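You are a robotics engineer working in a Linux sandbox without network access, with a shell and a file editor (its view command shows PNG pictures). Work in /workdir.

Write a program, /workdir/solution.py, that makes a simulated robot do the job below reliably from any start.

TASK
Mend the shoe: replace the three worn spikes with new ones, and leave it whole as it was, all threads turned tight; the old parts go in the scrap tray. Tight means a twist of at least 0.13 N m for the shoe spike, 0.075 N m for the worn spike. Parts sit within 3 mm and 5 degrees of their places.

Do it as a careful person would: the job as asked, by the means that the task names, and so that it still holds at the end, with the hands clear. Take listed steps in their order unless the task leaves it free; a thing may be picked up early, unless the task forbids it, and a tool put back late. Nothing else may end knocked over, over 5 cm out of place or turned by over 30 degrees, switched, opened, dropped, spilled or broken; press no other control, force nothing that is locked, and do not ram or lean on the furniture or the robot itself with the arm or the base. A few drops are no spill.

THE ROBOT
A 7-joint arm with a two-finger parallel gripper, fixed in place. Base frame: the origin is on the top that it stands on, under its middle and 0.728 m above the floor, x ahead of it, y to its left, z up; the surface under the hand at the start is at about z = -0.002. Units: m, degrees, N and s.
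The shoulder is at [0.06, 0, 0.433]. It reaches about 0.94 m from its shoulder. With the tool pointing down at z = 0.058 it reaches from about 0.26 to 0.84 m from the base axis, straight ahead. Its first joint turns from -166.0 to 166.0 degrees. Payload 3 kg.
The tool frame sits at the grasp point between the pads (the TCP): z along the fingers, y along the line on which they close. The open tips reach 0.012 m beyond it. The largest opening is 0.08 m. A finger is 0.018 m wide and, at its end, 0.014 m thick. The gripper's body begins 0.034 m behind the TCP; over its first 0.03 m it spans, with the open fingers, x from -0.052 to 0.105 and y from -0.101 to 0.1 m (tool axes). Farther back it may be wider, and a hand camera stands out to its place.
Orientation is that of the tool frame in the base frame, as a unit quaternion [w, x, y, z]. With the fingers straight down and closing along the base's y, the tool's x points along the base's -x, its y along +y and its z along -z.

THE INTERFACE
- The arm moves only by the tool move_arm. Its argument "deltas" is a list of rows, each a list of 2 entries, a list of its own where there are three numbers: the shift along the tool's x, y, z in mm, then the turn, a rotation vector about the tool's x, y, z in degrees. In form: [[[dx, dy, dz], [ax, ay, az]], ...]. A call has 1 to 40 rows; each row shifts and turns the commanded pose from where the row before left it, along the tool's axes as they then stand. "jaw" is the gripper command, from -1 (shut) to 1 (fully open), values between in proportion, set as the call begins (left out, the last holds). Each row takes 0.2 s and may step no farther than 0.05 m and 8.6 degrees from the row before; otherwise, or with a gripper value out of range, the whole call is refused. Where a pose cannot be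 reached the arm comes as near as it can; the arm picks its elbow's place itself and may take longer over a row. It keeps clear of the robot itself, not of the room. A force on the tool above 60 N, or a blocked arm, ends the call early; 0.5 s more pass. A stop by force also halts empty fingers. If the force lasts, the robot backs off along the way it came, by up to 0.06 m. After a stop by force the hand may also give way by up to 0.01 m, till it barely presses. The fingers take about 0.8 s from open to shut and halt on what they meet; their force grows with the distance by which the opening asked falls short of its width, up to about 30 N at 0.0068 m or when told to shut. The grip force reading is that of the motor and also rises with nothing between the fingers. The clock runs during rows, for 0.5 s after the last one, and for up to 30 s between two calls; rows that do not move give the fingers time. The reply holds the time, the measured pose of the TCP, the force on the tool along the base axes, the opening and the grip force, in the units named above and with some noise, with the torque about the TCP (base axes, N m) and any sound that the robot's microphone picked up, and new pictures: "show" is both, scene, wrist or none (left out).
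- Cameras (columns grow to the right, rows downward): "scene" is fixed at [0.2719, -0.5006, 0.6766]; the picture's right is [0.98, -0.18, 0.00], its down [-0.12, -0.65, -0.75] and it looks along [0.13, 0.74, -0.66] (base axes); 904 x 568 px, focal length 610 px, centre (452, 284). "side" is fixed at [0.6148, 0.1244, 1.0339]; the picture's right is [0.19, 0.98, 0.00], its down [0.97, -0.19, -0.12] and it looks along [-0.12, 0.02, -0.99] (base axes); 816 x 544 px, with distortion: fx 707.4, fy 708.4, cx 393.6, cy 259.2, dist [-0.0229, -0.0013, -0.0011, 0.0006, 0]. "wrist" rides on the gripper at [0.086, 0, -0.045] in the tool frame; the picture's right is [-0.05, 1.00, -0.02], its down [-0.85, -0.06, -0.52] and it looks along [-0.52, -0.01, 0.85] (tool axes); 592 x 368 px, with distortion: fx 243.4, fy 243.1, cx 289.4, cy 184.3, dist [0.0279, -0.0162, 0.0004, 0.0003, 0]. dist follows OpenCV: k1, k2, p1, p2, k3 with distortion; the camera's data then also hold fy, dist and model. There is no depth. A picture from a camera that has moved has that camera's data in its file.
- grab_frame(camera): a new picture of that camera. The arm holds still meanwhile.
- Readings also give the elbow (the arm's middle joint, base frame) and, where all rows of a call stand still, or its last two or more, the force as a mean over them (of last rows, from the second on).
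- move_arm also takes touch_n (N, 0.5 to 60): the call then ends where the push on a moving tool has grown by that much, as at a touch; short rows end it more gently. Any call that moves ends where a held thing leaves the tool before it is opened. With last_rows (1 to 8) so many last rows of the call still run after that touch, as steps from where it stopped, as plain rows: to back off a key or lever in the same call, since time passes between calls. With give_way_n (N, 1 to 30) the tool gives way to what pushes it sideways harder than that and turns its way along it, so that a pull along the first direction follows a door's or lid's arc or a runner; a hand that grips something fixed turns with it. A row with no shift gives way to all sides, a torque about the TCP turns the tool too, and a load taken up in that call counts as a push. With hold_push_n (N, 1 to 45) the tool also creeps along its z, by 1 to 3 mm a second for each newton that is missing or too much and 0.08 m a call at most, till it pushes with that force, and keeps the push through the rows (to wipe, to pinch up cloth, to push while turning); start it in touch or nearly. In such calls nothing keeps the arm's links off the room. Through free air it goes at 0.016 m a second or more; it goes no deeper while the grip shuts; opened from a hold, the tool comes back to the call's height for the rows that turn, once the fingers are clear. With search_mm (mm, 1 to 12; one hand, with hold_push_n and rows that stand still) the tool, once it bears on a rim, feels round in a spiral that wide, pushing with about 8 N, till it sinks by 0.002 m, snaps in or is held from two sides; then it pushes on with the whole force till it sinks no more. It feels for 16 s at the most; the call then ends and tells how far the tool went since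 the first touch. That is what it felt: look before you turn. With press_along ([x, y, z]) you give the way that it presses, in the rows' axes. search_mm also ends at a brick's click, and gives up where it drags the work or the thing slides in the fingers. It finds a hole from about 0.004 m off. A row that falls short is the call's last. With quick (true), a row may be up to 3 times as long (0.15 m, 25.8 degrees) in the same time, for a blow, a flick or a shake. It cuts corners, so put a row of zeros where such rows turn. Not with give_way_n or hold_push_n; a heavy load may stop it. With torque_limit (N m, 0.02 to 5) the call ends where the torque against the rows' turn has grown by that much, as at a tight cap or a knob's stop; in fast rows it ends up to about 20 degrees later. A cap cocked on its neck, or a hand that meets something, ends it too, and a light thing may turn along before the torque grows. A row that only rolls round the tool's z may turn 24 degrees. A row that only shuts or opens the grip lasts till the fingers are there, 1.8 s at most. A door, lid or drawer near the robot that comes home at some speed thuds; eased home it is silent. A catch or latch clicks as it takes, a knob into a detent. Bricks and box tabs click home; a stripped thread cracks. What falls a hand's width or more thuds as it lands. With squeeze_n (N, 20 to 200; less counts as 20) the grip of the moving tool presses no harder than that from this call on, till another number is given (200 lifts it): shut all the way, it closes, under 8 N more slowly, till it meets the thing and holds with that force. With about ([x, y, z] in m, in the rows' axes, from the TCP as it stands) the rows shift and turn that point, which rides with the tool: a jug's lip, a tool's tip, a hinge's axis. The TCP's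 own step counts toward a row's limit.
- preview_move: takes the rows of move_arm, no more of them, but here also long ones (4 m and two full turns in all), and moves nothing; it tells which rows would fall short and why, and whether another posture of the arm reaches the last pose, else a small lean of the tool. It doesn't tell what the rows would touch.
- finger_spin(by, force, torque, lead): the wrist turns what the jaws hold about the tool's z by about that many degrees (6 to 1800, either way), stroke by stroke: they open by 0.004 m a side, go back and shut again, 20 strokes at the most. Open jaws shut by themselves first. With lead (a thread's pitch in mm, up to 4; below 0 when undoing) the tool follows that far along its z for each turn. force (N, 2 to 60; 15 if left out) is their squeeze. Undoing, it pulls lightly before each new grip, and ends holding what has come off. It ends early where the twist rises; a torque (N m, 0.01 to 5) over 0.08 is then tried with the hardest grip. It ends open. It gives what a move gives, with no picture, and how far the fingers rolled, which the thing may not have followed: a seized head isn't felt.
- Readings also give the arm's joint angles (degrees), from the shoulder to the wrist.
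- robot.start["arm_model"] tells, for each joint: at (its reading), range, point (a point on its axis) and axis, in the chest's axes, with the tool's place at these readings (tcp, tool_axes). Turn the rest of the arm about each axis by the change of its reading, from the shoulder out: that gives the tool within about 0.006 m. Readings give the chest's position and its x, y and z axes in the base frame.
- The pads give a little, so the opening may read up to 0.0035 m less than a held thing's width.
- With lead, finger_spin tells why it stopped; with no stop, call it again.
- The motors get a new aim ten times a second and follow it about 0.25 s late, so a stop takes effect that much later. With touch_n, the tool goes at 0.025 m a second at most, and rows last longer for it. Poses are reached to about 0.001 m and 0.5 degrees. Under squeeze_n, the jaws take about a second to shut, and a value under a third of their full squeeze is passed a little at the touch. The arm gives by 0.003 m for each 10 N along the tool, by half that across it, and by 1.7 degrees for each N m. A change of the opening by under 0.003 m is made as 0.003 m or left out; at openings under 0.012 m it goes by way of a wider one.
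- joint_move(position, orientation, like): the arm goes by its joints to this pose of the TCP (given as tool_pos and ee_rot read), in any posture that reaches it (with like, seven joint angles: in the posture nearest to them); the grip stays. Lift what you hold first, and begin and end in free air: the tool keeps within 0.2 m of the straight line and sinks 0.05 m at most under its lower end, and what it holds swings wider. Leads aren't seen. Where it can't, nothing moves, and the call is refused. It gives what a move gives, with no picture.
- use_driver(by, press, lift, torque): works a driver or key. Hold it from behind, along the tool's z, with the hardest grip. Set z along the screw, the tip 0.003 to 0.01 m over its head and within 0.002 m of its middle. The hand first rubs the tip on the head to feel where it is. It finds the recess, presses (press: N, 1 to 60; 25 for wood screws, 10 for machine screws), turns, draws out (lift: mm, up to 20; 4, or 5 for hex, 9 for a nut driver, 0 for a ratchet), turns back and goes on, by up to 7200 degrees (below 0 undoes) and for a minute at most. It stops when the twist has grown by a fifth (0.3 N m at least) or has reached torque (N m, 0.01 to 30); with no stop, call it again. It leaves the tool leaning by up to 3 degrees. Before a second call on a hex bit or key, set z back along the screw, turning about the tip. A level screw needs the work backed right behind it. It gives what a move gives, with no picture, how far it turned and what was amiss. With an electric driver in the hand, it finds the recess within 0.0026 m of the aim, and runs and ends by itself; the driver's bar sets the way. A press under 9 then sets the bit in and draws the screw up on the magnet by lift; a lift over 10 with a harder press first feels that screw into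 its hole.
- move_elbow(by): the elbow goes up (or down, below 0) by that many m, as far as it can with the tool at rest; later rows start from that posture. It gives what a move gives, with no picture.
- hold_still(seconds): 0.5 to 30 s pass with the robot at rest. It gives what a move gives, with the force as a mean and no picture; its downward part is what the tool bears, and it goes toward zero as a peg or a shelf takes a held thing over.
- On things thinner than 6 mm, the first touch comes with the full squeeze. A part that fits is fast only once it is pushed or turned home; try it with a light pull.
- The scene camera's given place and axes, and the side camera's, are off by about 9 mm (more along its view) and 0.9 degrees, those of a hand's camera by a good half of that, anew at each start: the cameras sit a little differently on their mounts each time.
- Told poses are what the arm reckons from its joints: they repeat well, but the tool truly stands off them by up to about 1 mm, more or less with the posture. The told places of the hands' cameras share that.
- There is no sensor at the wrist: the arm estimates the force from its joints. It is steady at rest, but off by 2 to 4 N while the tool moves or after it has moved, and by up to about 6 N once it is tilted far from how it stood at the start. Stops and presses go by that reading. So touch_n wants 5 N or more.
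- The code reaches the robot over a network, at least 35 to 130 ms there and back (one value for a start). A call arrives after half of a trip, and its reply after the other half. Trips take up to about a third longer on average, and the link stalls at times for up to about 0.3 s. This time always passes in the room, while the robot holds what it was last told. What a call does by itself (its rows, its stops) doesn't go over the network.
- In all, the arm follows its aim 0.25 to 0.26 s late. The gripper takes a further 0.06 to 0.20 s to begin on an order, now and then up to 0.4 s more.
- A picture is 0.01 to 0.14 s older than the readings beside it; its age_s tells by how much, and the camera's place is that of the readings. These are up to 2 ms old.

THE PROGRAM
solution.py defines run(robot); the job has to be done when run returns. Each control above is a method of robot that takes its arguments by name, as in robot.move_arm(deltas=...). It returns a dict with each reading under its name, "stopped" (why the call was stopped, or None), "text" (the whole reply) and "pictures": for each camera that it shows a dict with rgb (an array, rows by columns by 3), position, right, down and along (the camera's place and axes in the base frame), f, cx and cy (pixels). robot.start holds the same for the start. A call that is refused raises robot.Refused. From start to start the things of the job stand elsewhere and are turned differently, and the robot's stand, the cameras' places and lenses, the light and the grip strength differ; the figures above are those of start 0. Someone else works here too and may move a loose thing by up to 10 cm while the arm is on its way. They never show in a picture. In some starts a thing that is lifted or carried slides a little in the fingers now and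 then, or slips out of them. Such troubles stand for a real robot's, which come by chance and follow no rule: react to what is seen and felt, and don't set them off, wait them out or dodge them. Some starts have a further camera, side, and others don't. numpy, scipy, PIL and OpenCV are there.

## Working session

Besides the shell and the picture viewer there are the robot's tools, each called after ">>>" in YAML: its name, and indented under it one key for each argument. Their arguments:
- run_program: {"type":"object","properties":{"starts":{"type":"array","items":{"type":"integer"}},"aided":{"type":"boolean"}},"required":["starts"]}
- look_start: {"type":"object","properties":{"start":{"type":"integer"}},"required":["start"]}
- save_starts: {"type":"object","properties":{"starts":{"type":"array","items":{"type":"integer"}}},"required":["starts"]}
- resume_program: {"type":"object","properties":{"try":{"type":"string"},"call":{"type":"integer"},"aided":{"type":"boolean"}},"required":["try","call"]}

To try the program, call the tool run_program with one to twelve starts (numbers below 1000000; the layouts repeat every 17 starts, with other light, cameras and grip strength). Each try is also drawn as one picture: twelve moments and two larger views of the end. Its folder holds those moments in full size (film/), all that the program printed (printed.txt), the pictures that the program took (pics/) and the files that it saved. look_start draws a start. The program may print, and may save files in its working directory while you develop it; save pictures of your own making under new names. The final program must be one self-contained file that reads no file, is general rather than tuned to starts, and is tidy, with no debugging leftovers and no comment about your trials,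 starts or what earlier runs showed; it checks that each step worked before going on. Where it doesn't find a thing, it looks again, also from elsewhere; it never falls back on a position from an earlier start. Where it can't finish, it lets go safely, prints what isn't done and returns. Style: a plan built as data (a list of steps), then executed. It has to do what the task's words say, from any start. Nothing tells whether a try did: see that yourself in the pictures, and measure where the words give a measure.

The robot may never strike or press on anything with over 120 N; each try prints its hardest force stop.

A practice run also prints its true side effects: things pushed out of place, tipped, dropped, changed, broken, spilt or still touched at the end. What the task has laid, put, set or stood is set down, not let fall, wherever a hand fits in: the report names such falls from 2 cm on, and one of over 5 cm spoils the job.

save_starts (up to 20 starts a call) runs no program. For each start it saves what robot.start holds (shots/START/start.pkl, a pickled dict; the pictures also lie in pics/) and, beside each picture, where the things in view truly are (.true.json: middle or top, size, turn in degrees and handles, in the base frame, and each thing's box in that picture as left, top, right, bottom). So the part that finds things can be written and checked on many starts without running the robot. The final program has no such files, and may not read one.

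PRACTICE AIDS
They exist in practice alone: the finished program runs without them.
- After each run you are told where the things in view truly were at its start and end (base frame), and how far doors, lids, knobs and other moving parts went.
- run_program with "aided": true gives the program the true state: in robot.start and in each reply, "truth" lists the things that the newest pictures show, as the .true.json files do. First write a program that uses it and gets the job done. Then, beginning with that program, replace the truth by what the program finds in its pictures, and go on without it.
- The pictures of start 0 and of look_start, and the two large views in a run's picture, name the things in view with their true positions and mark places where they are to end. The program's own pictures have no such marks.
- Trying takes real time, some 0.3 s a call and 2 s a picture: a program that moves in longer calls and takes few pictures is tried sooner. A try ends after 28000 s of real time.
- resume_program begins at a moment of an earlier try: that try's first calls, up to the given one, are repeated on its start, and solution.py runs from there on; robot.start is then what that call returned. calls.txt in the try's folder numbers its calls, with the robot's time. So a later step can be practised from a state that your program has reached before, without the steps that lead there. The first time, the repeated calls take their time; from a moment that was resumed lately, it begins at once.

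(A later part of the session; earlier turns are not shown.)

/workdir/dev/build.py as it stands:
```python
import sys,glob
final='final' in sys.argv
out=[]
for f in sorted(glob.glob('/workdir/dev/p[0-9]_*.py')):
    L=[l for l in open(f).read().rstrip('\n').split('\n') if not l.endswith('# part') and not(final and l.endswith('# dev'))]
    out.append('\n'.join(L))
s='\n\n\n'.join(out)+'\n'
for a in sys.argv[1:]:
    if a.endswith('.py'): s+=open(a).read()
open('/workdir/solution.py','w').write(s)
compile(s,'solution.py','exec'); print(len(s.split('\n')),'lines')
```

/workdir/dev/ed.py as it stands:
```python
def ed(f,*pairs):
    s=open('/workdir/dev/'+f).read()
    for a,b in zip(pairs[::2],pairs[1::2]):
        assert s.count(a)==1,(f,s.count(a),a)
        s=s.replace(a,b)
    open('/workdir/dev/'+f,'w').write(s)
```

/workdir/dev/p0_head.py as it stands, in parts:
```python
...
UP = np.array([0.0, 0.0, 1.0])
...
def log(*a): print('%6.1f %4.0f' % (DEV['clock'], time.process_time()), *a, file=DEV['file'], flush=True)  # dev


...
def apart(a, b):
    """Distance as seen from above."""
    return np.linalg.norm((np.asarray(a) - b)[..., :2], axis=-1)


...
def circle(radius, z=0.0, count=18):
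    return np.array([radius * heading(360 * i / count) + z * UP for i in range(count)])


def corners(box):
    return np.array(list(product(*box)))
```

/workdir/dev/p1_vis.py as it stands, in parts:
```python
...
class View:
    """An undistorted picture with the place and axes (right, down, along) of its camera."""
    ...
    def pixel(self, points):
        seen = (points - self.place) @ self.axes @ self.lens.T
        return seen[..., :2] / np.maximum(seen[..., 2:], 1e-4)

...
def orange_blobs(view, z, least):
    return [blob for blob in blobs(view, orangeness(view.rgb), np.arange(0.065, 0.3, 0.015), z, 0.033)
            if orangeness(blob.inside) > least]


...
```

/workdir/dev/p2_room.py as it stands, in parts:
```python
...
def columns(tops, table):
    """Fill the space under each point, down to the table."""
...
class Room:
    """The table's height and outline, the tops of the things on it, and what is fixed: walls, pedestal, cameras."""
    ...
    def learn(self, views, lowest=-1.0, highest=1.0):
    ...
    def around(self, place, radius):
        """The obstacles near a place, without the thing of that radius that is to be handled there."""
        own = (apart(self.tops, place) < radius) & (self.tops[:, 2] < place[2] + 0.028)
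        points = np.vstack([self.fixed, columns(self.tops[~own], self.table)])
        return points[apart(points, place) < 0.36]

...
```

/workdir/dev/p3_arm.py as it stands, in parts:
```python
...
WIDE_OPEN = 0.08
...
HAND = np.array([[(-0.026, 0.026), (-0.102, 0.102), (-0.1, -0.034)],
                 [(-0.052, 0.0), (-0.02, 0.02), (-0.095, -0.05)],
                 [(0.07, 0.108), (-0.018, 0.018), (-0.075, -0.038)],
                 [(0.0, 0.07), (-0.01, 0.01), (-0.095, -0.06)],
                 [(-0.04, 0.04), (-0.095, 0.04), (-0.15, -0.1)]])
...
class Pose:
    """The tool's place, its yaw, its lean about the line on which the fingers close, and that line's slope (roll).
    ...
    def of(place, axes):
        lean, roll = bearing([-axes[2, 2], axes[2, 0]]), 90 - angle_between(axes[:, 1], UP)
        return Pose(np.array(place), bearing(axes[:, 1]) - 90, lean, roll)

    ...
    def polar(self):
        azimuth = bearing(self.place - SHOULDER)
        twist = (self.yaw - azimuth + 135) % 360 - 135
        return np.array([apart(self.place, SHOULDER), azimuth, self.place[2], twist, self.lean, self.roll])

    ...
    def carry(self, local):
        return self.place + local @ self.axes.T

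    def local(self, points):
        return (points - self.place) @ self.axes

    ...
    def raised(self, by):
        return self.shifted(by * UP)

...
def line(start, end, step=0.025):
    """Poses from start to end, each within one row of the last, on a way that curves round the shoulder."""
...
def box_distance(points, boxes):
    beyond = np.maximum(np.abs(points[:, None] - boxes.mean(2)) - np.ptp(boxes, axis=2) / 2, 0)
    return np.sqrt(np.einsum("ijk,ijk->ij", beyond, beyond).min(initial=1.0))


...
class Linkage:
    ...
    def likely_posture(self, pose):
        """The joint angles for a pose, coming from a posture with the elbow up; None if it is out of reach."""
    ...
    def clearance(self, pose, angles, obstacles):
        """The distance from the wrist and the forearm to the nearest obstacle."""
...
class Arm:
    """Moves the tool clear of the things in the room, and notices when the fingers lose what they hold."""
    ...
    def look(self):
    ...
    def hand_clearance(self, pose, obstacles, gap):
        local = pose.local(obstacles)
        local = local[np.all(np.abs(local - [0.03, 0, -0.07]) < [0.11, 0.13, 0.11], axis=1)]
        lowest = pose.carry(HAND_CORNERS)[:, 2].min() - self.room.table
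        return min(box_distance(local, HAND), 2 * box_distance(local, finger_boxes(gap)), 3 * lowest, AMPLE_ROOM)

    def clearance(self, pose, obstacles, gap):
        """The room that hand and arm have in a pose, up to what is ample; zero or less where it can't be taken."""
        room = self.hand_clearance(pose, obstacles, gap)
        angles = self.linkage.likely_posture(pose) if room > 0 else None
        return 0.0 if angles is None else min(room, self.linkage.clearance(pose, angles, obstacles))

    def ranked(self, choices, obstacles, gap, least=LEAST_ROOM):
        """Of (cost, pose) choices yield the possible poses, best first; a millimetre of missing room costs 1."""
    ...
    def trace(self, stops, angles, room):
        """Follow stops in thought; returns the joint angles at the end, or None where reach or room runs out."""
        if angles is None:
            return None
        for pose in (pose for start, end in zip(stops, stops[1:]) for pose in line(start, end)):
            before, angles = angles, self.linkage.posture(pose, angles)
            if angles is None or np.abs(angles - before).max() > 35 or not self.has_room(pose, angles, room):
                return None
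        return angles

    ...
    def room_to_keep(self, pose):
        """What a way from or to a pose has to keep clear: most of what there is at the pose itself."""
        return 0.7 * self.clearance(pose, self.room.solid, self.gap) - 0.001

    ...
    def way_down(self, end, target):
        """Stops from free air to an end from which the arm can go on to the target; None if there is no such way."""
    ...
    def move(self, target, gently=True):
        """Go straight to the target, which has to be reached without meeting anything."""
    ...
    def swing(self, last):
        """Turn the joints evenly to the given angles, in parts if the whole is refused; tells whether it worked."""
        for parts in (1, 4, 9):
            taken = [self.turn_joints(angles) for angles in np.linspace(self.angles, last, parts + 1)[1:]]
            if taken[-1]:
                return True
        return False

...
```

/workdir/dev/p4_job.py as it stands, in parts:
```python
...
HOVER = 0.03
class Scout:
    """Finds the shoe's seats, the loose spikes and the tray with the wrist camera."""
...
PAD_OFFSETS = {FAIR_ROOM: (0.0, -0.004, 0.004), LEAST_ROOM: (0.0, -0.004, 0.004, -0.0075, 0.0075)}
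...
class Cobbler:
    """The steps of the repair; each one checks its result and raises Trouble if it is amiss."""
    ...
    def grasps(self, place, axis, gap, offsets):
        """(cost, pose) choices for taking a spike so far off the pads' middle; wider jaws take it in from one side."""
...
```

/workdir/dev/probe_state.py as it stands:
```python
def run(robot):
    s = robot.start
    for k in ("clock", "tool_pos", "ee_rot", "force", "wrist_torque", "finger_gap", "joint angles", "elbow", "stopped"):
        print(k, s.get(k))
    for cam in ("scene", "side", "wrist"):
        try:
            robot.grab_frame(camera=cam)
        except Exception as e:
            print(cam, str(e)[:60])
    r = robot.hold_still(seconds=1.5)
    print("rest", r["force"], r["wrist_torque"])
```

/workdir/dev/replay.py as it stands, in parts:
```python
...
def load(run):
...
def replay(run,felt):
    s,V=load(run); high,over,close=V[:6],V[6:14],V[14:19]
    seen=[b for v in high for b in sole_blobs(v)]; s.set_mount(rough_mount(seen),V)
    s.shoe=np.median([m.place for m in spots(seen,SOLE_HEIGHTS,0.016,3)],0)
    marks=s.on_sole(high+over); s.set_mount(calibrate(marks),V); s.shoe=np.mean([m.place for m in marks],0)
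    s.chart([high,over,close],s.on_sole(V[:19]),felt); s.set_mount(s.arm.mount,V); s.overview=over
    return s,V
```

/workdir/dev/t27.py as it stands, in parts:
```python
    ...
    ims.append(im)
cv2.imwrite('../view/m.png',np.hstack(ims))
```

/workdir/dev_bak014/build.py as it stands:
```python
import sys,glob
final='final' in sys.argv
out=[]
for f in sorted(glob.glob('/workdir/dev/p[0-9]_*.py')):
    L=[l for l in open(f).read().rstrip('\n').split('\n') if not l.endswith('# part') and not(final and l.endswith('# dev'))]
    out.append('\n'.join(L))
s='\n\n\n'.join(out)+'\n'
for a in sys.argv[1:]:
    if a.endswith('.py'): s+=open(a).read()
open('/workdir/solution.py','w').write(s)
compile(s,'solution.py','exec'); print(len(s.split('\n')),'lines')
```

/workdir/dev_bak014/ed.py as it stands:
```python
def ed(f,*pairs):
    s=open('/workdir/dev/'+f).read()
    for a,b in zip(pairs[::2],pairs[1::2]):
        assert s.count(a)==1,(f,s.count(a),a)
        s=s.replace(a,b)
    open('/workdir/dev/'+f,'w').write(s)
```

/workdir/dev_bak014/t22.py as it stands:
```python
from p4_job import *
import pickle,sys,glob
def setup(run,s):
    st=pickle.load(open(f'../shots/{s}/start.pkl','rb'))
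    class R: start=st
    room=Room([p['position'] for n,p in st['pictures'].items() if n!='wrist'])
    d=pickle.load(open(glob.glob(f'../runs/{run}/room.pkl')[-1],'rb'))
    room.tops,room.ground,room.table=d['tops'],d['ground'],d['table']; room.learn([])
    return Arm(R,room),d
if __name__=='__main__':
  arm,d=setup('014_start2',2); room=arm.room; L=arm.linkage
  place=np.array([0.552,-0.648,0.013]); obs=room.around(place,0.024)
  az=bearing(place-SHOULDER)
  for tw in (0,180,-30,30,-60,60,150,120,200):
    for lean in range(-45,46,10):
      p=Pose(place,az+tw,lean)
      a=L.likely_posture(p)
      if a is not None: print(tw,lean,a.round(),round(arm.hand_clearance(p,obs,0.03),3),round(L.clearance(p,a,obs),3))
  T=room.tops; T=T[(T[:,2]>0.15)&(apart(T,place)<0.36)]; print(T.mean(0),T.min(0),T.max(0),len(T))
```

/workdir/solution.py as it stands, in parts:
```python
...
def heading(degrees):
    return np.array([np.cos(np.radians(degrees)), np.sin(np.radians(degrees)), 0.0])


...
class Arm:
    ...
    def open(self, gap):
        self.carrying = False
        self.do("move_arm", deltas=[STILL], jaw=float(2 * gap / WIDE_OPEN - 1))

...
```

>>> resume_program:
  try: "037_start7010"
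  call: 437

```text
start 7010: the program ran to its end; ended at 825 s after 4 calls; force stops 0; side effects: none; picture: runs/038_start7010/film.png
truly, at the start (base frame, m): shoe spike middle [0.199, 0.34, 0.141], turned -131.0 degrees; shoe spike middle [0.209, 0.396, 0.141], turned -131.0 degrees; shoe spike middle [0.073, 0.351, 0.0], turned -63.0 degrees; shoe spike middle [0.244, 0.433, 0.141], turned -131.0 degrees; shoe spike middle [0.034, 0.323, 0.0], turned -144.0 degrees; shoe spike middle [0.179, 0.266, 0.0], turned -146.0 degrees; shoe spike middle [0.369, 0.497, 0.141], turned -131.0 degrees; worn spike middle [0.331, 0.529, 0.141], turned -131.0 degrees; worn spike middle [0.253, 0.357, 0.141], turned -131.0 degrees; worn spike middle [0.285, 0.398, 0.141], turned -131.0 degrees; spike scrap top [0.414, 0.636, -0.004], turned -140.0 degrees
truly, at the end (base frame, m): shoe spike middle [0.199, 0.34, 0.141], turned -131.0 degrees; shoe spike middle [0.209, 0.396, 0.141], turned -131.0 degrees; shoe spike middle [0.285, 0.398, 0.141], turned 47.0 degrees; shoe spike middle [0.244, 0.433, 0.141], turned -131.0 degrees; shoe spike middle [0.331, 0.529, 0.141], turned 125.0 degrees; shoe spike middle [0.179, 0.266, 0.0], turned -146.0 degrees; shoe spike middle [0.369, 0.497, 0.141], turned -131.0 degrees; worn spike middle [0.415, 0.637, 0.004], turned 53.0 degrees; worn spike middle [0.44, 0.652, 0.004], turned -158.0 degrees; worn spike middle [0.4, 0.663, 0.004], turned -63.0 degrees; spike scrap top [0.414, 0.636, -0.004], turned -140.0 degrees; spike block middle [0.13, 0.182, 0.0], turned 19.0 degrees; scrap tray middle [0.414, 0.636, 0.004], turned -140.0 degrees
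clock 822.8
tool_pos [0.2027, 0.2583, 0.0849]
ee_rot [-0.018, 0.711, -0.702, -0.018]
force [-1.2, -1.9, 4.8]
wrist_torque [0.1, -0.14, 0.09]
finger_gap 0.0796
joint angles [57.0, 26.2, 2.4, 168.2, -1.6, -16.9, -30.1]
elbow [0.173, 0.181, 0.6799]
stopped stopped in row 3: the force on the tool changed by as much as was asked; the commanded pose now lies on the row's line, as far along as the tool got
rest [-0.9, -0.4, 1.6] [-0.08, -0.19, 0.12]
```

```bash
cd /workdir && cp solution.py dev/probe_state.py && cp dev/final_v4.py solution.py && md5sum solution.py && ls -dt runs/* | head -2
```

```text
80d07e33f44f052298e51dfc432ba717  solution.py
runs/038_start7010
runs/037_start7010
```

View /workdir/runs/038_start7010/film.png

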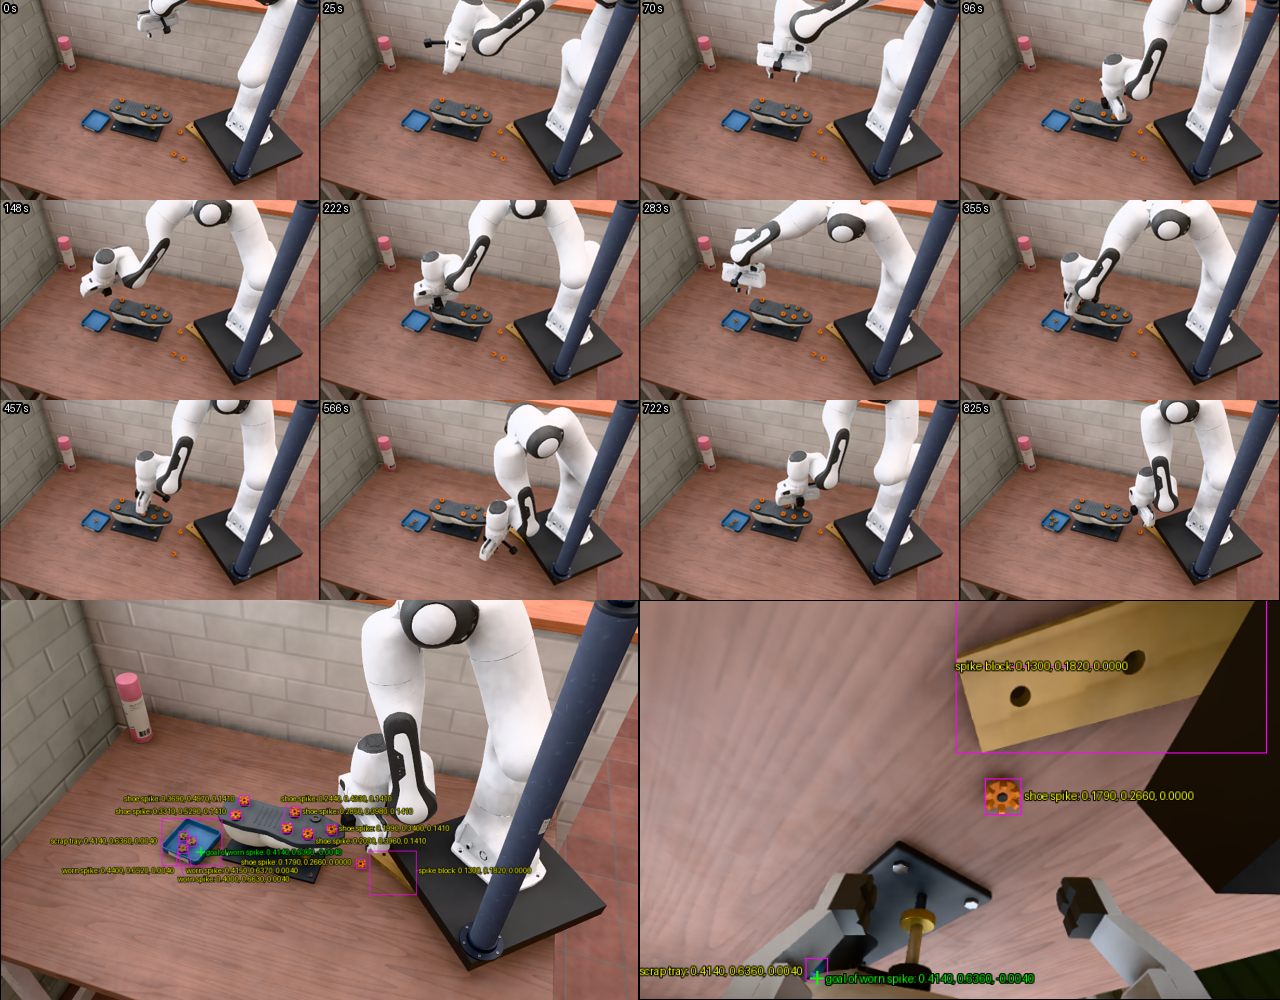

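```bash
cd /workdir && ls runs/038_start7010/pics | tail; ls runs/038_start7010/film
```

```text
481_scene.json
481_scene.png
482_side.json
482_side.png
483_wrist.json
483_wrist.png
00_0s.png
01_25s.png
02_70s.png
03_96s.png
04_148s.png
05_222s.png
06_283s.png
07_355s.png
08_457s.png
09_566s.png
10_722s.png
11_825s.png
```

```bash
cd /workdir && md5sum solution.py dev/final_v4.py && cat > /tmp/z.py <<'EOF'
import json,numpy as np,cv2
run='runs/038_start7010/pics/'
P=np.array([0.2,0.29,0.13]);out=[]
for n in ('481_scene','482_side'):
    c=json.load(open(run+n+'.json'));R=np.array([c['right'],c['down'],c['along']]);q=R@(P-np.array(c['position']))
    u,v=c['cx']+c['f']*q[0]/q[2],c['cy']+c['f']*q[1]/q[2];print(n,c['position'],u,v)
    out.append(cv2.resize(cv2.getRectSubPix(cv2.imread(run+n+'.png'),(220,220),(float(u),float(v))),(660,660),interpolation=cv2.INTER_CUBIC))
cv2.imwrite('view/stop7010.png',np.hstack(out))
EOF
python /tmp/z.py
```

```text
80d07e33f44f052298e51dfc432ba717  solution.py
80d07e33f44f052298e51dfc432ba717  dev/final_v4.py
481_scene [-0.5619, 0.7182, 1.0868] 508.8306042543174 332.05219531374763
482_side [0.5487, 0.4631, 1.0898] 343.17219339229814 275.0812187742214
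```

View /workdir/view/stop7010.png

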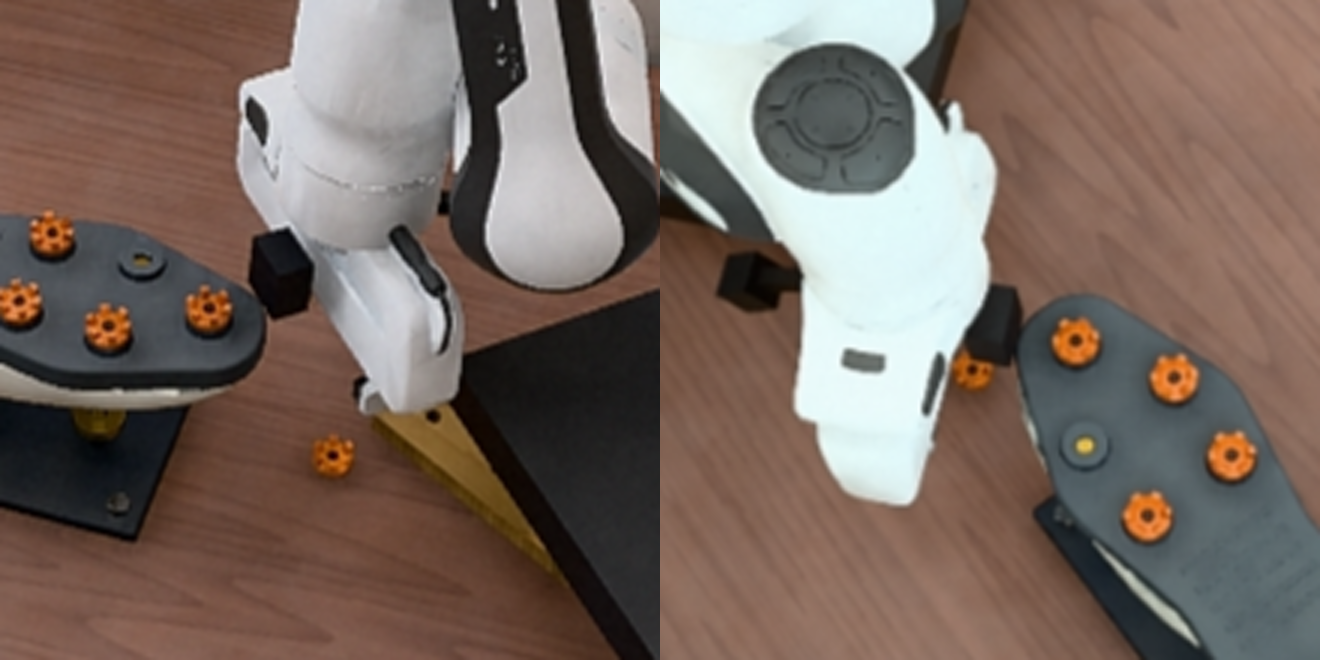

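>>> save_starts:
  starts: [7010]

```text
shots/7010: start.pkl, pics/000_scene.true.json, pics/000_wrist.true.json, pics/000_side.true.json
```

```bash
cd /workdir/dev && cat > t54.py <<'EOF'
from replay import *
import time
s,V=replay('037_start7010',0.141)
arm,room=s.arm,s.room
print(len(V),'R',s.radius,'table',room.table,'seats',np.round(s.seats,4))
stop=Pose.of([0.2027,0.2583,0.0849],Rotation.from_quat([0.711,-0.702,-0.018,-0.018]).as_matrix())
print(stop.polar)
for name,pts in (('sole',room.sole),('solid',room.solid)):
    loc=stop.local(pts)
    print(name,[round(1000*box_distance(loc,b[None]),1) for b in HAND])
loc=stop.local(room.solid); d=np.array([box_distance(p[None],HAND[1:2]) for p in loc[np.linalg.norm(loc,axis=1)<0.12]]); L=loc[np.linalg.norm(loc,axis=1)<0.12]
print((L[np.argsort(d)[:12]]*1000).round(1))
pickle.dump((s.seats,s.radius,room.table,room.sole,room.tops,room.fixed,room.edges),open('/tmp/m7010.pkl','wb'))
# overlay of the sole points on the close views
ims=[]
for v in V[6:19]:
    im=v.rgb[...,::-1].astype(np.uint8).copy(); c=v.pixel(np.array([0.195,0.33,0.13]))
    big=cv2.resize(cv2.getRectSubPix(im,(80,80),tuple(map(float,c))),(320,320),interpolation=cv2.INTER_CUBIC)
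    for p in (v.pixel(room.sole)-c)*4+159.5: cv2.circle(big,tuple(int(x) for x in p),1,(0,255,0),-1)
    ims.append(big)
ims=ims[-8:]
cv2.imwrite('../view/m.png',np.vstack([np.hstack(ims[:4]),np.hstack(ims[4:])]))
EOF
PYTHONPATH=.:$PYTHONPATH python t54.py
```

```text
   0.0    7 on_sole [(14, 0.22, 0.0135), (14, 0.22, 0.0132), (14, 0.22, 0.0135), (14, 0.2, 0.0137), (14, 0.09, 0.0127), (14, 0.09, 0.0128), (14, 0.09, 0.0129)]
   0.0    7 calibrate 7 [-3.7439 -1.5667 -3.3229 -0.6065  0.0035  5.2329] px 0.05401147879598489
   0.0   11 on_sole [(19, 0.23, 0.0133), (18, 0.23, 0.0134), (19, 0.22, 0.0133), (19, 0.22, 0.0138), (18, 0.09, 0.0127), (19, 0.09, 0.0129), (19, 0.09, 0.013)]
   0.0   11 calibrate 7 [-4.3134 -3.0383 -4.6092 -2.8957  1.0016  2.5641] px 0.08239474462157226
   0.0   54 chart R 0.011992280616699246 table -0.009381791498625343 spares [array([0.0335, 0.3227, 0.0017]), array([0.0726, 0.3511, 0.001 ]), array([0.179 , 0.2655, 0.0005])] [18, 17, 13] Tray(middle=array([ 0.4144,  0.6353, -0.0094]), half=np.float64(0.057060156017541885), turn=np.float64(40.01009125626479), shade=np.float32(-0.35337114)) 16709 12101
104 R 0.011992280616699246 table -0.009381791498625343 seats [[0.2086 0.3953 0.1411]
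 [0.1991 0.34   0.1412]
 [0.2445 0.4333 0.1411]
 [0.3688 0.4966 0.1413]
 [0.331  0.5293 0.1405]
 [0.2852 0.3973 0.14  ]
 [0.2524 0.3566 0.1404]]
[ 0.2951 61.0812  0.0849 29.6482 -2.9188 -0.0186]
sole [np.float64(27.1), np.float64(8.8), np.float64(123.1), np.float64(56.3), np.float64(60.2)]
solid [np.float64(18.1), np.float64(8.6), np.float64(39.2), np.float64(53.0), np.float64(49.3)]
[[-53.5   0.4 -41.5]
 [-50.7  -1.8 -41.1]
 [-53.3  -3.1 -41.1]
 [-51.2  -5.9 -40.7]
 [-51.4  -6.6 -40.6]
 [-57.2   8.  -41.1]
 [-57.2  12.  -41.1]
 [-52.6 -10.9 -39.6]
 [-55.  -16.9 -39.3]
 [-49.7   7.4 -37.8]
 [-48.1   3.8 -37.6]
 [-60.8 -20.  -40.9]]
```

View /workdir/view/m.png

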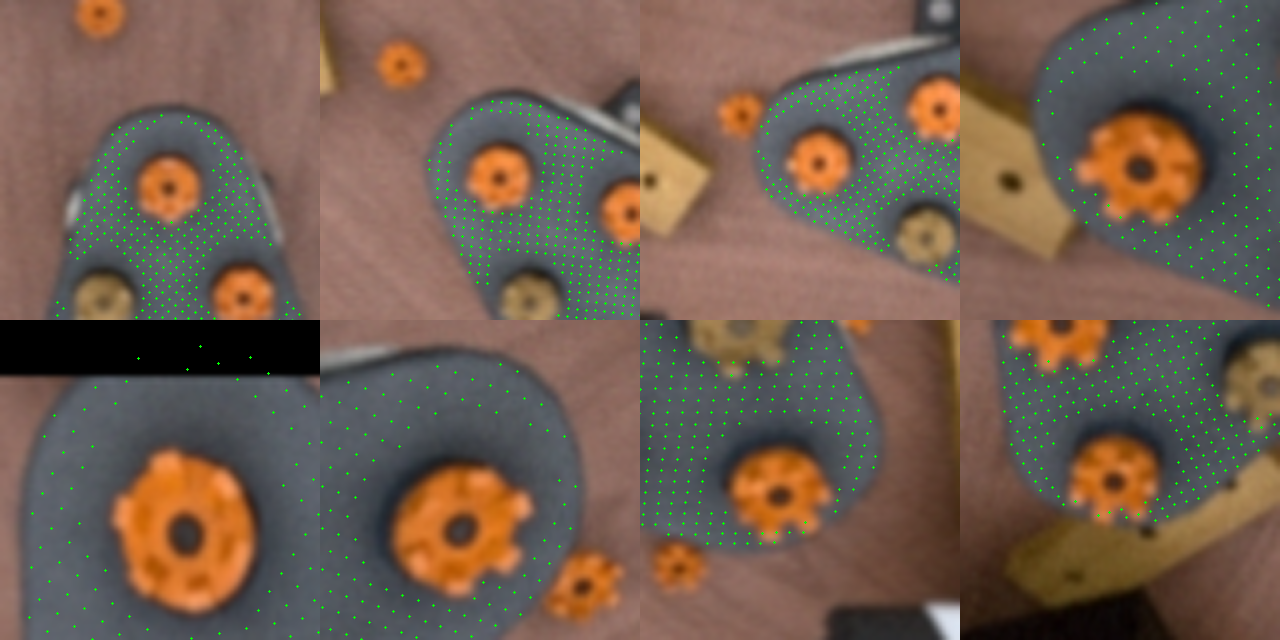

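```bash
cd /workdir/dev && cat > t55.py <<'EOF'
from replay import *
st=pickle.load(open('../shots/7010/start.pkl','rb'))
stop=Pose.of([0.2027,0.2583,0.0849],Rotation.from_quat([0.711,-0.702,-0.018,-0.018]).as_matrix())
truth=np.array([[0.199,0.34,0.141],[0.209,0.396,0.141],[0.285,0.398,0.141],[0.244,0.433,0.141],[0.179,0.266,0.0]])
out=[]
for n in ('481_scene','482_side'):
    p=json.load(open(f'../runs/038_start7010/pics/{n}.json')); p['rgb']=cv2.imread(f'../runs/038_start7010/pics/{n}.png')[...,::-1]
    v=View(p); B=np.array([b.pixel for b in orange_blobs(v,0.1,0.1)])
    P=v.pixel(truth); best=max((b-P[0] for b in B),key=lambda d:sum(np.linalg.norm(B-(q+d),axis=1).min()<3 for q in P))
    d=np.mean([B[np.linalg.norm(B-(q+best),axis=1).argmin()]-q for q in P[[0,1,4]]],0); print(n,d)
    c=v.pixel(stop.carry(np.array([-0.035,0,-0.06])))+d; S=8
    big=cv2.resize(cv2.getRectSubPix(v.rgb[...,::-1].astype(np.uint8).copy(),(80,80),tuple(map(float,c))),None,fx=S,fy=S,interpolation=cv2.INTER_CUBIC)
    big=(255*(big/255.)**0.6).astype(np.uint8)
    for box,col in (([(-0.052,-0.026),(-0.02,0.02),(-0.095,-0.05)],(0,0,255)),([(-0.052,-0.026),(-0.02,0.02),(-0.085,-0.04)],(0,255,0))):
        C=corners(box);Q=((v.pixel(stop.carry(C))+d-c)*S+40*S-0.5).astype(int)
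        for i,j in combinations(range(8),2):
            if (C[i]!=C[j]).sum()==1: cv2.line(big,tuple(map(int,Q[i])),tuple(map(int,Q[j])),col,1)
    out.append(big)
cv2.imwrite('../view/m.png',np.hstack(out))
class R: start=st
seats,radius,table,sole,tops,fixed,edges=pickle.load(open('/tmp/m7010.pkl','rb'))
room=Room([p['position'] for n,p in st['pictures'].items() if n!='wrist']); arm=Arm(R,room); s=Scout(arm); c=Cobbler(s)
s.seats,s.radius,room.table,room.sole,room.tops,room.fixed,room.edges=seats,radius,table,sole,tops,fixed,edges
room.solid=np.vstack([fixed,columns(tops,table)])
place=np.array([0.179,0.2655,0.0005]); obstacles=room.around(place,2.2*radius)
for (least,offsets),gap in product(PAD_OFFSETS.items(),(c.opening,WIDE_OPEN)):
    arm.reading=dict(st,finger_gap=gap); print('tier',least,gap)
    for g in islice(arm.ranked(c.grasps(place,UP,gap,offsets),obstacles,gap,least),4):
        w=arm.way_down(g.raised(HOVER),g)
        if w:
            fine=[p for a,b in zip(w,w[1:]+[g]) for p in line(a,b,0.004)]
            print('   way',[x.place.round(3).tolist() for x in w],'keep',round(arm.room_to_keep(g.raised(HOVER)),4),'fine min',round(1000*min(arm.hand_clearance(p,room.solid,gap) for p in fine),1))
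        else: print('   no way')
EOF
PYTHONPATH=.:$PYTHONPATH python t55.py
```

```text
481_scene [-12.7779 -11.3863]
482_side [-1.767  1.085]
tier 0.007 0.03298456123339849
tier 0.007 0.08
tier 0.001 0.03298456123339849
   0.0   13   ranked 72.3 [0.1784 0.2574 0.0073] [21. -5.  0.] room 0.0022
   no way
tier 0.001 0.08
   0.0   22   ranked 62.8 [0.202  0.2605 0.0079] [ 19. -10.   0.] room 0.0032
   way [[0.312, 0.26, 0.201], [0.312, 0.26, 0.201], [0.202, 0.26, 0.038]] keep 0.0012 fine min 0.0
   0.0   23   ranked 66.7 [0.2024 0.2625 0.0079] [ 24. -10.   0.] room 0.0022
   way [[0.316, 0.224, 0.201], [0.298, 0.208, 0.201], [0.202, 0.263, 0.038]] keep 0.0006 fine min 0.3
   0.0   24   ranked 67.4 [0.2009 0.2537 0.0073] [20. -5.  0.] room 0.0032
   no way
   0.0   25   ranked 69.0 [0.2019 0.2598 0.0077] [ 19. -15.   0.] room 0.0027
   way [[0.312, 0.26, 0.201], [0.312, 0.26, 0.201], [0.202, 0.26, 0.038]] keep 0.0013 fine min 0.0
```

View /workdir/view/m.png

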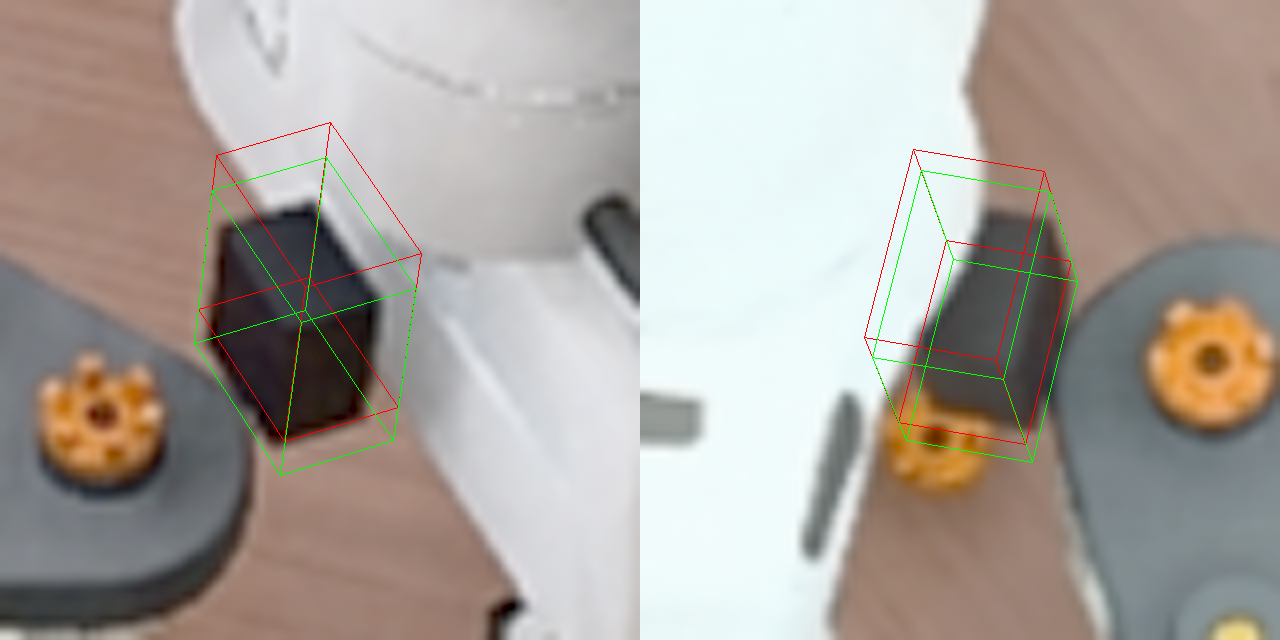

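```bash
cd /workdir/dev && cat > t56.py <<'EOF'
from replay import *
stop=Pose.of([0.2027,0.2583,0.0849],Rotation.from_quat([0.711,-0.702,-0.018,-0.018]).as_matrix())
obs={'481_scene':[(222,225),(312,205),(380,302),(290,328),(208,333),(272,443),(358,418)],'482_side':[(1043,214),(1010,373),(1035,432),(935,410),(1068,290)]}
VV={}
for n in obs:
    p=json.load(open(f'../runs/038_start7010/pics/{n}.json')); p['rgb']=cv2.imread(f'../runs/038_start7010/pics/{n}.png')[...,::-1]; VV[n]=View(p)
def res(x):
    r=[]
    for n,v in VV.items():
        c=v.pixel(stop.carry(np.array([-0.035,0,-0.06]))); Q=(v.pixel(stop.carry(corners(x.reshape(3,2))))-c)*8+319.5
        for o in obs[n]: r.append(Q[np.linalg.norm(Q-o,axis=1).argmin()]-o)
    return np.concatenate(r)
f=least_squares(res,np.array([-0.052,-0.032,-0.015,0.015,-0.076,-0.042]),x_scale=0.001); print(f.x*1000,np.abs(f.fun).mean()/8,'px')
EOF
PYTHONPATH=.:$PYTHONPATH python t56.py; ls ../runs | grep -E '^0(29|3[0-7])' | tr '\n' ' '; echo; ls ../shots | tr '\n' ' '; nproc
```

```text
[-173.4713  -50.2936    0.4183   31.5547  -97.8961  -63.6804] 2.8180532102835394 px
029_start3002 029_start3004 029_start3006 029_start3007 029_start3008 029_start3009 029_start3011 029_start3012 029_start3013 029_start3014 029_start3015 029_start3016 030_start2039 030_start3006 030_start3007 030_start3015 030_start3016 030_start4001 030_start4004 030_start4005 030_start4008 030_start4009 031_start2039 031_start4000 031_start4002 031_start4003 031_start4006 031_start4007 031_start4009 031_start4010 031_start4011 031_start4013 031_start4014 031_start4015 032_start5105 032_start5107 032_start5108 032_start5111 032_start5114 032_start5116 033_start5105 033_start5107 033_start5108 033_start5111 033_start5112 033_start5114 033_start5115 033_start5116 034_start4002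 034_start4007 034_start4012 034_start4016 034_start5102 034_start5106 034_start5107 034_start5109 034_start5110 034_start5113 034_start5115 034_start5123 035_start6002 035_start6004 035_start6006 035_start6007 035_start6009 035_start6010 035_start6011 035_start6013 035_start6014 035_start6015 035_start6016 035_start6017 037_start7004 037_start7005 037_start7006 037_start7007 037_start7008 037_start7009 037_start7010 037_start7011 037_start7014 037_start7015 037_start7016 037_start7020 
0 1 10 11 12 13 14 15 16 1706 2 2000 2001 2002 2003 2004 2005 2006 2007 2008 2009 2010 2011 2012 2013 2014 2015 2016 2017 2018 2019 2020 2021 2022 2023 2024 2025 2026 2027 2028 2029 2030 2031 2032 2033 2034 2035 2036 2037 2038 2039 2040 2041 2042 2043 2044 2045 2046 2047 2048 2049 2050 2051 2052 2053 2054 2055 2056 2057 2058 2059 23 3 31 4 5 6 6011 7 7010 8 9 2
```

```bash
cd /workdir/dev && md5sum ../solution.py final_v4.py && sed -i "s/^VV={}/obs['482_side']=[(a-640,b) for a,b in obs['482_side']]; VV={}/" t56.py && PYTHONPATH=.:$PYTHONPATH python t56.py; cat t22.py | head -30; ls ../runs/030_start3015 ../runs/031_start4000 | head -30
```

```text
80d07e33f44f052298e51dfc432ba717  ../solution.py
80d07e33f44f052298e51dfc432ba717  final_v4.py
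[-51.681  -31.8134 -15.3764  16.1324 -79.2006 -45.8951] 0.308584922456357 px
from p4_job import *
import pickle,sys,glob
def setup(run,s):
    st=pickle.load(open(f'../shots/{int(s)%17}/start.pkl','rb'))
    class R: start=st
    room=Room([p['position'] for n,p in st['pictures'].items() if n!='wrist'])
    d=pickle.load(open(glob.glob(f'../runs/{run}/room.pkl')[-1],'rb'))
    room.tops,room.ground,room.table=d['tops'],d['ground'],d['table']; room.learn([])
    return Arm(R,room),d
if __name__=='__main__':
  arm,d=setup('014_start2',2); room=arm.room; L=arm.linkage
  place=np.array([0.552,-0.648,0.013]); obs=room.around(place,0.024)
  az=bearing(place-SHOULDER)
  for tw in (0,180,-30,30,-60,60,150,120,200):
    for lean in range(-45,46,10):
      p=Pose(place,az+tw,lean)
      a=L.likely_posture(p)
      if a is not None: print(tw,lean,a.round(),round(arm.hand_clearance(p,obs,0.03),3),round(L.clearance(p,a,obs),3))
  T=room.tops; T=T[(T[:,2]>0.15)&(apart(T,place)<0.36)]; print(T.mean(0),T.min(0),T.max(0),len(T))
../runs/030_start3015:
calls.txt
film
film.png
log.txt
pics
pics.pkl
printed.txt
room.pkl
solution.py

../runs/031_start4000:
calls.txt
film
film.png
log.txt
pics
pics.pkl
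printed.txt
room.pkl
solution.py
```

```bash
cd /workdir/dev && cat > /tmp/e.py <<'EOF'
from ed import ed
ed('p3_arm.py',
"[(-0.052, 0.0), (-0.02, 0.02), (-0.095, -0.05)],","[(-0.053, 0.0), (-0.017, 0.017), (-0.082, -0.041)],",
"""        for pose in (pose for start, end in zip(stops, stops[1:]) for pose in line(start, end)):
""","""        step = np.clip(1.5 * room, 0.004, 0.025)
        for pose in (pose for start, end in zip(stops, stops[1:]) for pose in line(start, end, step)):
""")
EOF
grep -q "(-0.082, -0.041)" p3_arm.py || PYTHONPATH=.:$PYTHONPATH python /tmp/e.py; grep -n -A9 "def trace" p3_arm.py; grep -n "room.pkl" p4_job.py; cat > t57.py <<'EOF'
from p4_job import *
import pickle,glob
cases=[]
for f in sorted(glob.glob('../runs/0[23]*/room.pkl')):
    run=f.split('/')[2]
    if int(run[:3])<24: continue
    d=pickle.load(open(f,'rb')); print(run,int(run[9:])%17,end='; ')
print(d.keys())
EOF
PYTHONPATH=.:$PYTHONPATH python t57.py; grep -m3 -E "find_spare|ranked" ../runs/030_start3015/log.txt | cut -c1-220
```

```text
266:    def trace(self, stops, angles, room):
267-        """Follow stops in thought; returns the joint angles at the end, or None where reach or room runs out."""
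268-        if angles is None:
269-            return None
270-        step = np.clip(1.5 * room, 0.004, 0.025)
271-        for pose in (pose for start, end in zip(stops, stops[1:]) for pose in line(start, end, step)):
272-            before, angles = angles, self.linkage.posture(pose, angles)
273-            if angles is None or np.abs(angles - before).max() > 35 or not self.has_room(pose, angles, room):
274-                return None
275-        return angles
583:    s = DEV['scout']; pickle.dump(DEV['pics'], open('pics.pkl', 'wb')); pickle.dump(dict(tops=s.room.tops, ground=s.room.ground, table=s.room.table, seats=s.seats, radius=s.radius, mount=s.arm.mount), open('room.pkl', 'wb'))  # dev
024_start34 0; 024_start36 2; 024_start37 3; 024_start38 4; 024_start39 5; 024_start40 6; 024_start41 7; 024_start42 8; 024_start43 9; 024_start47 13; 024_start48 14; 024_start49 15; 028_start2000 11; 028_start2007 1; 028_start2014 8; 028_start2019 13; 028_start2039 16; 028_start2041 1; 028_start2048 8; 028_start2049 9; 028_start2059 2; 028_start37 3; 028_start42 8; 028_start48 14; 030_start2039 16; 030_start3006 14; 030_start3007 15; 030_start3015 6; 030_start3016 7; 030_start4001 6; 030_start4004 9; 030_start4005 10; 030_start4008 13; 030_start4009 14; 031_start2039 16; 031_start4000 5; 031_start4002 7; 031_start4003 8; 031_start4006 11; 031_start4007 12; 031_start4009 14; 031_start4010 15; 031_start4011 16; 031_start4013 1; 031_start4014 2; 031_start4015 3; 032_start5105 5; 032_start5107 7; 032_start5108 8; 032_start5111 11; 032_start5114 14; 032_start5116 16; 033_start5105 5; 033_start5107 7; 033_start5108 8; 033_start5111 11; 033_start5112 12; 033_start5114 14; 033_start5115 15; 033_start5116 16; dict_keys(['tops', 'ground', 'table', 'seats', 'radius', 'mount'])
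 107.8   46   ranked 0.1 [0.2441 0.4335 0.1578] [20.  0.  0.] room 0.025
 263.4   91   ranked 8.5 [0.414  0.6362 0.0148] [175.   0.   0.] room 0.025
 328.6  104 find_spare [0.0331 0.3229 0.0029] [(array([0.073 , 0.3509, 0.0016]), 5), (array([0.0337, 0.3227, 0.0007]), 5), (array([0.1792, 0.2657, 0.002 ]), 4)]
```

```bash
cd /workdir/dev && sed -i 's/step = np.clip(1.5 \* room, 0.004, 0.025)/step = np.clip(1.5 * abs(room), 0.004, 0.025)/' p3_arm.py && cat > t58.py <<'EOF'
import p4_job,p3_arm
from p4_job import *
import pickle,glob,re,sys,time
p3_arm.log=lambda *a:None
def setup(run):
    st=pickle.load(open(f'../shots/{int(run[9:])%17}/start.pkl','rb'))
    class R: start=st
    room=Room([p['position'] for n,p in st['pictures'].items() if n!='wrist']); arm=Arm(R,room); s=Scout(arm); c=Cobbler(s)
    if run[9:]=='7010':
        s.seats,s.radius,room.table,room.sole,room.tops,room.fixed,room.edges=pickle.load(open('/tmp/m7010.pkl','rb')); P=[np.array([0.179,0.2655,0.0005])]
    else:
        d=pickle.load(open(f'../runs/{run}/room.pkl','rb')); room.tops,room.ground,room.table,s.seats,s.radius=d['tops'],d['ground'],d['table'],d['seats'],d['radius']
        P=[]
        for l in open(f'../runs/{run}/log.txt'):
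            if 'find_spare' in l:
                for m in re.findall(r'array\(\[([^\]]*)\]\)',l):
                    p=np.array(eval(m))
                    if all(apart(p,q)>0.01 for q in P) and apart(p,np.array([0.15,np.clip(p[1],-.22,.22),0]))<0.11 and p[2]<0.03: P.append(p)
    room.learn([])
    return st,c,P
def plan(st,c,place):
    arm,room=c.arm,c.room; arm.missed=[]; obstacles=room.around(place,2.2*c.scout.radius); t=time.time()
    for (least,offsets),gap in product(PAD_OFFSETS.items(),(c.opening,WIDE_OPEN)):
        arm.reading=dict(st,finger_gap=gap)
        for n,g in enumerate(islice(arm.ranked(c.grasps(place,UP,gap,offsets),obstacles,gap,least),25)):
            w=arm.way_down(g.raised(HOVER),g)
            if w:
                fine=[p for a,b in zip(w,w[1:]) for p in line(a,b,0.002)]; last=line(w[-1],g,0.002)
                return f"tier {least} gap {gap:.3f} #{n} off {(1000*g.local(place)).round(1)} ang {g.polar[3:].round()} room {1000*arm.clearance(g,obstacles,gap):.1f} way min {1000*min(arm.hand_clearance(p,room.solid,gap) for p in fine):.1f} last {1000*min(arm.hand_clearance(p,obstacles,gap) for p in last):.1f} {time.time()-t:.0f}s"
            arm.missed.append(g)
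    return f'NONE {time.time()-t:.0f}s'
if __name__=='__main__':
    for run in sys.argv[1:]:
        st,c,P=setup(run)
        for p in P: print(run,p.round(3),plan(st,c,p),flush=True)
EOF
export PYTHONPATH=.:$PYTHONPATH OMP_NUM_THREADS=1; (timeout 500 python t58.py 037_start7010 024_start40 030_start3015 030_start4001 > /tmp/a.txt 2>&1 &  timeout 500 python t58.py 028_start48 030_start3006 030_start4009 031_start4009 030_start4005 > /tmp/b.txt 2>&1; wait); cat /tmp/a.txt /tmp/b.txt
```

```text
037_start7010 [0.179 0.266 0.   ] tier 0.001 gap 0.033 #0 off [-7.5  0.   7.5] ang [31.  0.  0.] room 1.4 way min 0.0 last 1.4 12s
024_start40 [0.178 0.266 0.002] tier 0.001 gap 0.080 #1 off [-0.  23.6  7.5] ang [ 20. -15.   0.] room 2.1 way min 3.4 last 0.0 31s
030_start3015 [0.179 0.266 0.002] tier 0.001 gap 0.033 #0 off [-0.   0.   7.5] ang [30. -5.  0.] room 1.6 way min 0.0 last 0.8 11s
030_start4001 [0.179 0.266 0.002] NONE 21s
028_start48 [0.17  0.309 0.006] tier 0.007 gap 0.080 #0 off [ 0.  24.7  7.5] ang [166.  15.   0.] room 8.7 way min 8.7 last 8.7 7s
030_start3006 [0.172 0.309 0.007] tier 0.007 gap 0.080 #1 off [ -4.  -24.8   7.5] ang [-34. -10.   0.] room 7.5 way min 1.8 last 3.3 9s
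030_start4009 [0.171 0.309 0.006] tier 0.007 gap 0.080 #0 off [-0.3 24.6  8.2] ang [171.  20.   0.] room 8.5 way min 8.5 last 8.5 7s
031_start4009 [0.17  0.309 0.005] tier 0.007 gap 0.080 #0 off [-0.7 24.8  9.4] ang [166.  20.   0.] room 10.2 way min 8.7 last 8.7 7s
```

```bash
cd /workdir/dev && cat > x_side.py <<'EOF'


def run(robot):
    arm = Arm(robot, Room([]))
    arm.room.table = -0.01
    for place, yaw in (([0.33, 0.27], 139), ([0.44, 0.40], 139)):
        pose = Pose(np.array([*place, 0.125]), yaw, -50)
        print(arm.swing(arm.linkage.likely_posture(pose.raised(0.2))))
        arm.move(pose)
        arm.look()
        arm.move(pose.raised(0.2), gently=False)
EOF
python build.py final x_side.py
```

```text
1640 lines
```

>>> resume_program:
  try: "037_start7010"
  call: 1

```text
start 7010: the program crashed; ended at 1 s after 0 calls; force stops 0; side effects: none; picture: runs/040_start7010/film.png
truly, at the start (base frame, m): shoe spike middle [0.199, 0.34, 0.141], turned -131.0 degrees; shoe spike middle [0.209, 0.396, 0.141], turned -131.0 degrees; shoe spike middle [0.073, 0.351, 0.0], turned -63.0 degrees; shoe spike middle [0.244, 0.433, 0.141], turned -131.0 degrees; shoe spike middle [0.034, 0.323, 0.0], turned -144.0 degrees; shoe spike middle [0.179, 0.266, 0.0], turned -146.0 degrees; shoe spike middle [0.369, 0.497, 0.141], turned -131.0 degrees; worn spike middle [0.331, 0.529, 0.141], turned -131.0 degrees; worn spike middle [0.253, 0.357, 0.141], turned -131.0 degrees; worn spike middle [0.285, 0.398, 0.141], turned -131.0 degrees; spike scrap top [0.414, 0.636, -0.004], turned -140.0 degrees
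truly, at the end (base frame, m): shoe spike middle [0.199, 0.34, 0.141], turned -131.0 degrees; shoe spike middle [0.209, 0.396, 0.141], turned -131.0 degrees; shoe spike middle [0.073, 0.351, 0.0], turned -63.0 degrees; shoe spike middle [0.244, 0.433, 0.141], turned -131.0 degrees; shoe spike middle [0.034, 0.323, 0.0], turned -144.0 degrees; shoe spike middle [0.179, 0.266, 0.0], turned -146.0 degrees; shoe spike middle [0.369, 0.497, 0.141], turned -131.0 degrees; worn spike middle [0.331, 0.529, 0.141], turned -131.0 degrees; worn spike middle [0.253, 0.357, 0.141], turned -131.0 degrees; worn spike middle [0.285, 0.398, 0.141], turned -131.0 degrees; spike scrap top [0.414, 0.636, -0.004], turned -140.0 degrees
Traceback (most recent call last):
  File "solution.py", line 1632, in run
    arm = Arm(robot, Room([]))
  File "solution.py", line 819, in __init__
    view = View(robot.start["pictures"]["wrist"])
                ~~~~~~~~~~~~~~~~~~~~~~~^^^^^^^^^
KeyError: 'wrist'
```

```bash
cd /workdir/dev && cp final_v4.py ../solution.py && R=$(ls -dt ../runs/* | head -1) && ls $R/pics && cat > t59.py <<'EOF'
from replay import *
import sys
seats,radius,table,sole,tops,fixed,edges=pickle.load(open('/tmp/m7010.pkl','rb'))
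ax=heading(49); toe=sole[(sole@ax).argmin()]; heel=sole[(sole@ax).argmax()]; out=[]
for f in sorted(glob.glob(sys.argv[1]+'/pics/*_wrist.png'))[-2:]:
    p=json.load(open(f[:-3]+'json')); p['rgb']=cv2.imread(f)[...,::-1]
    v=View(p,np.array([-4.3134,-3.0383,-4.6092,-2.8957,1.0016,2.5641])/1000)
    im=cv2.resize((255*(v.rgb[...,::-1]/255)**0.7).astype(np.uint8),None,fx=2,fy=2,interpolation=cv2.INTER_CUBIC)
    for e,sg in ((toe,1),(heel,-1)):
        for i,j in product(range(5),range(11)):
            q=v.pixel(e+sg*0.01*i*ax-0.01*j*UP)*2+0.5
            if np.abs(q).max()<3000: cv2.circle(im,tuple(map(int,q)),2,(0,0,255) if i==0 else (0,255,0),-1)
    out.append(im[100:650])
cv2.imwrite('../view/m.png',np.vstack(out)[::-1,::-1])
EOF
PYTHONPATH=.:$PYTHONPATH python t59.py $R
```

```text
ls: cannot access '../runs/040_start7010/pics': No such file or directory
python3.13: can't open file '/workdir/dev/t59.py': [Errno 2] No such file or directory
```

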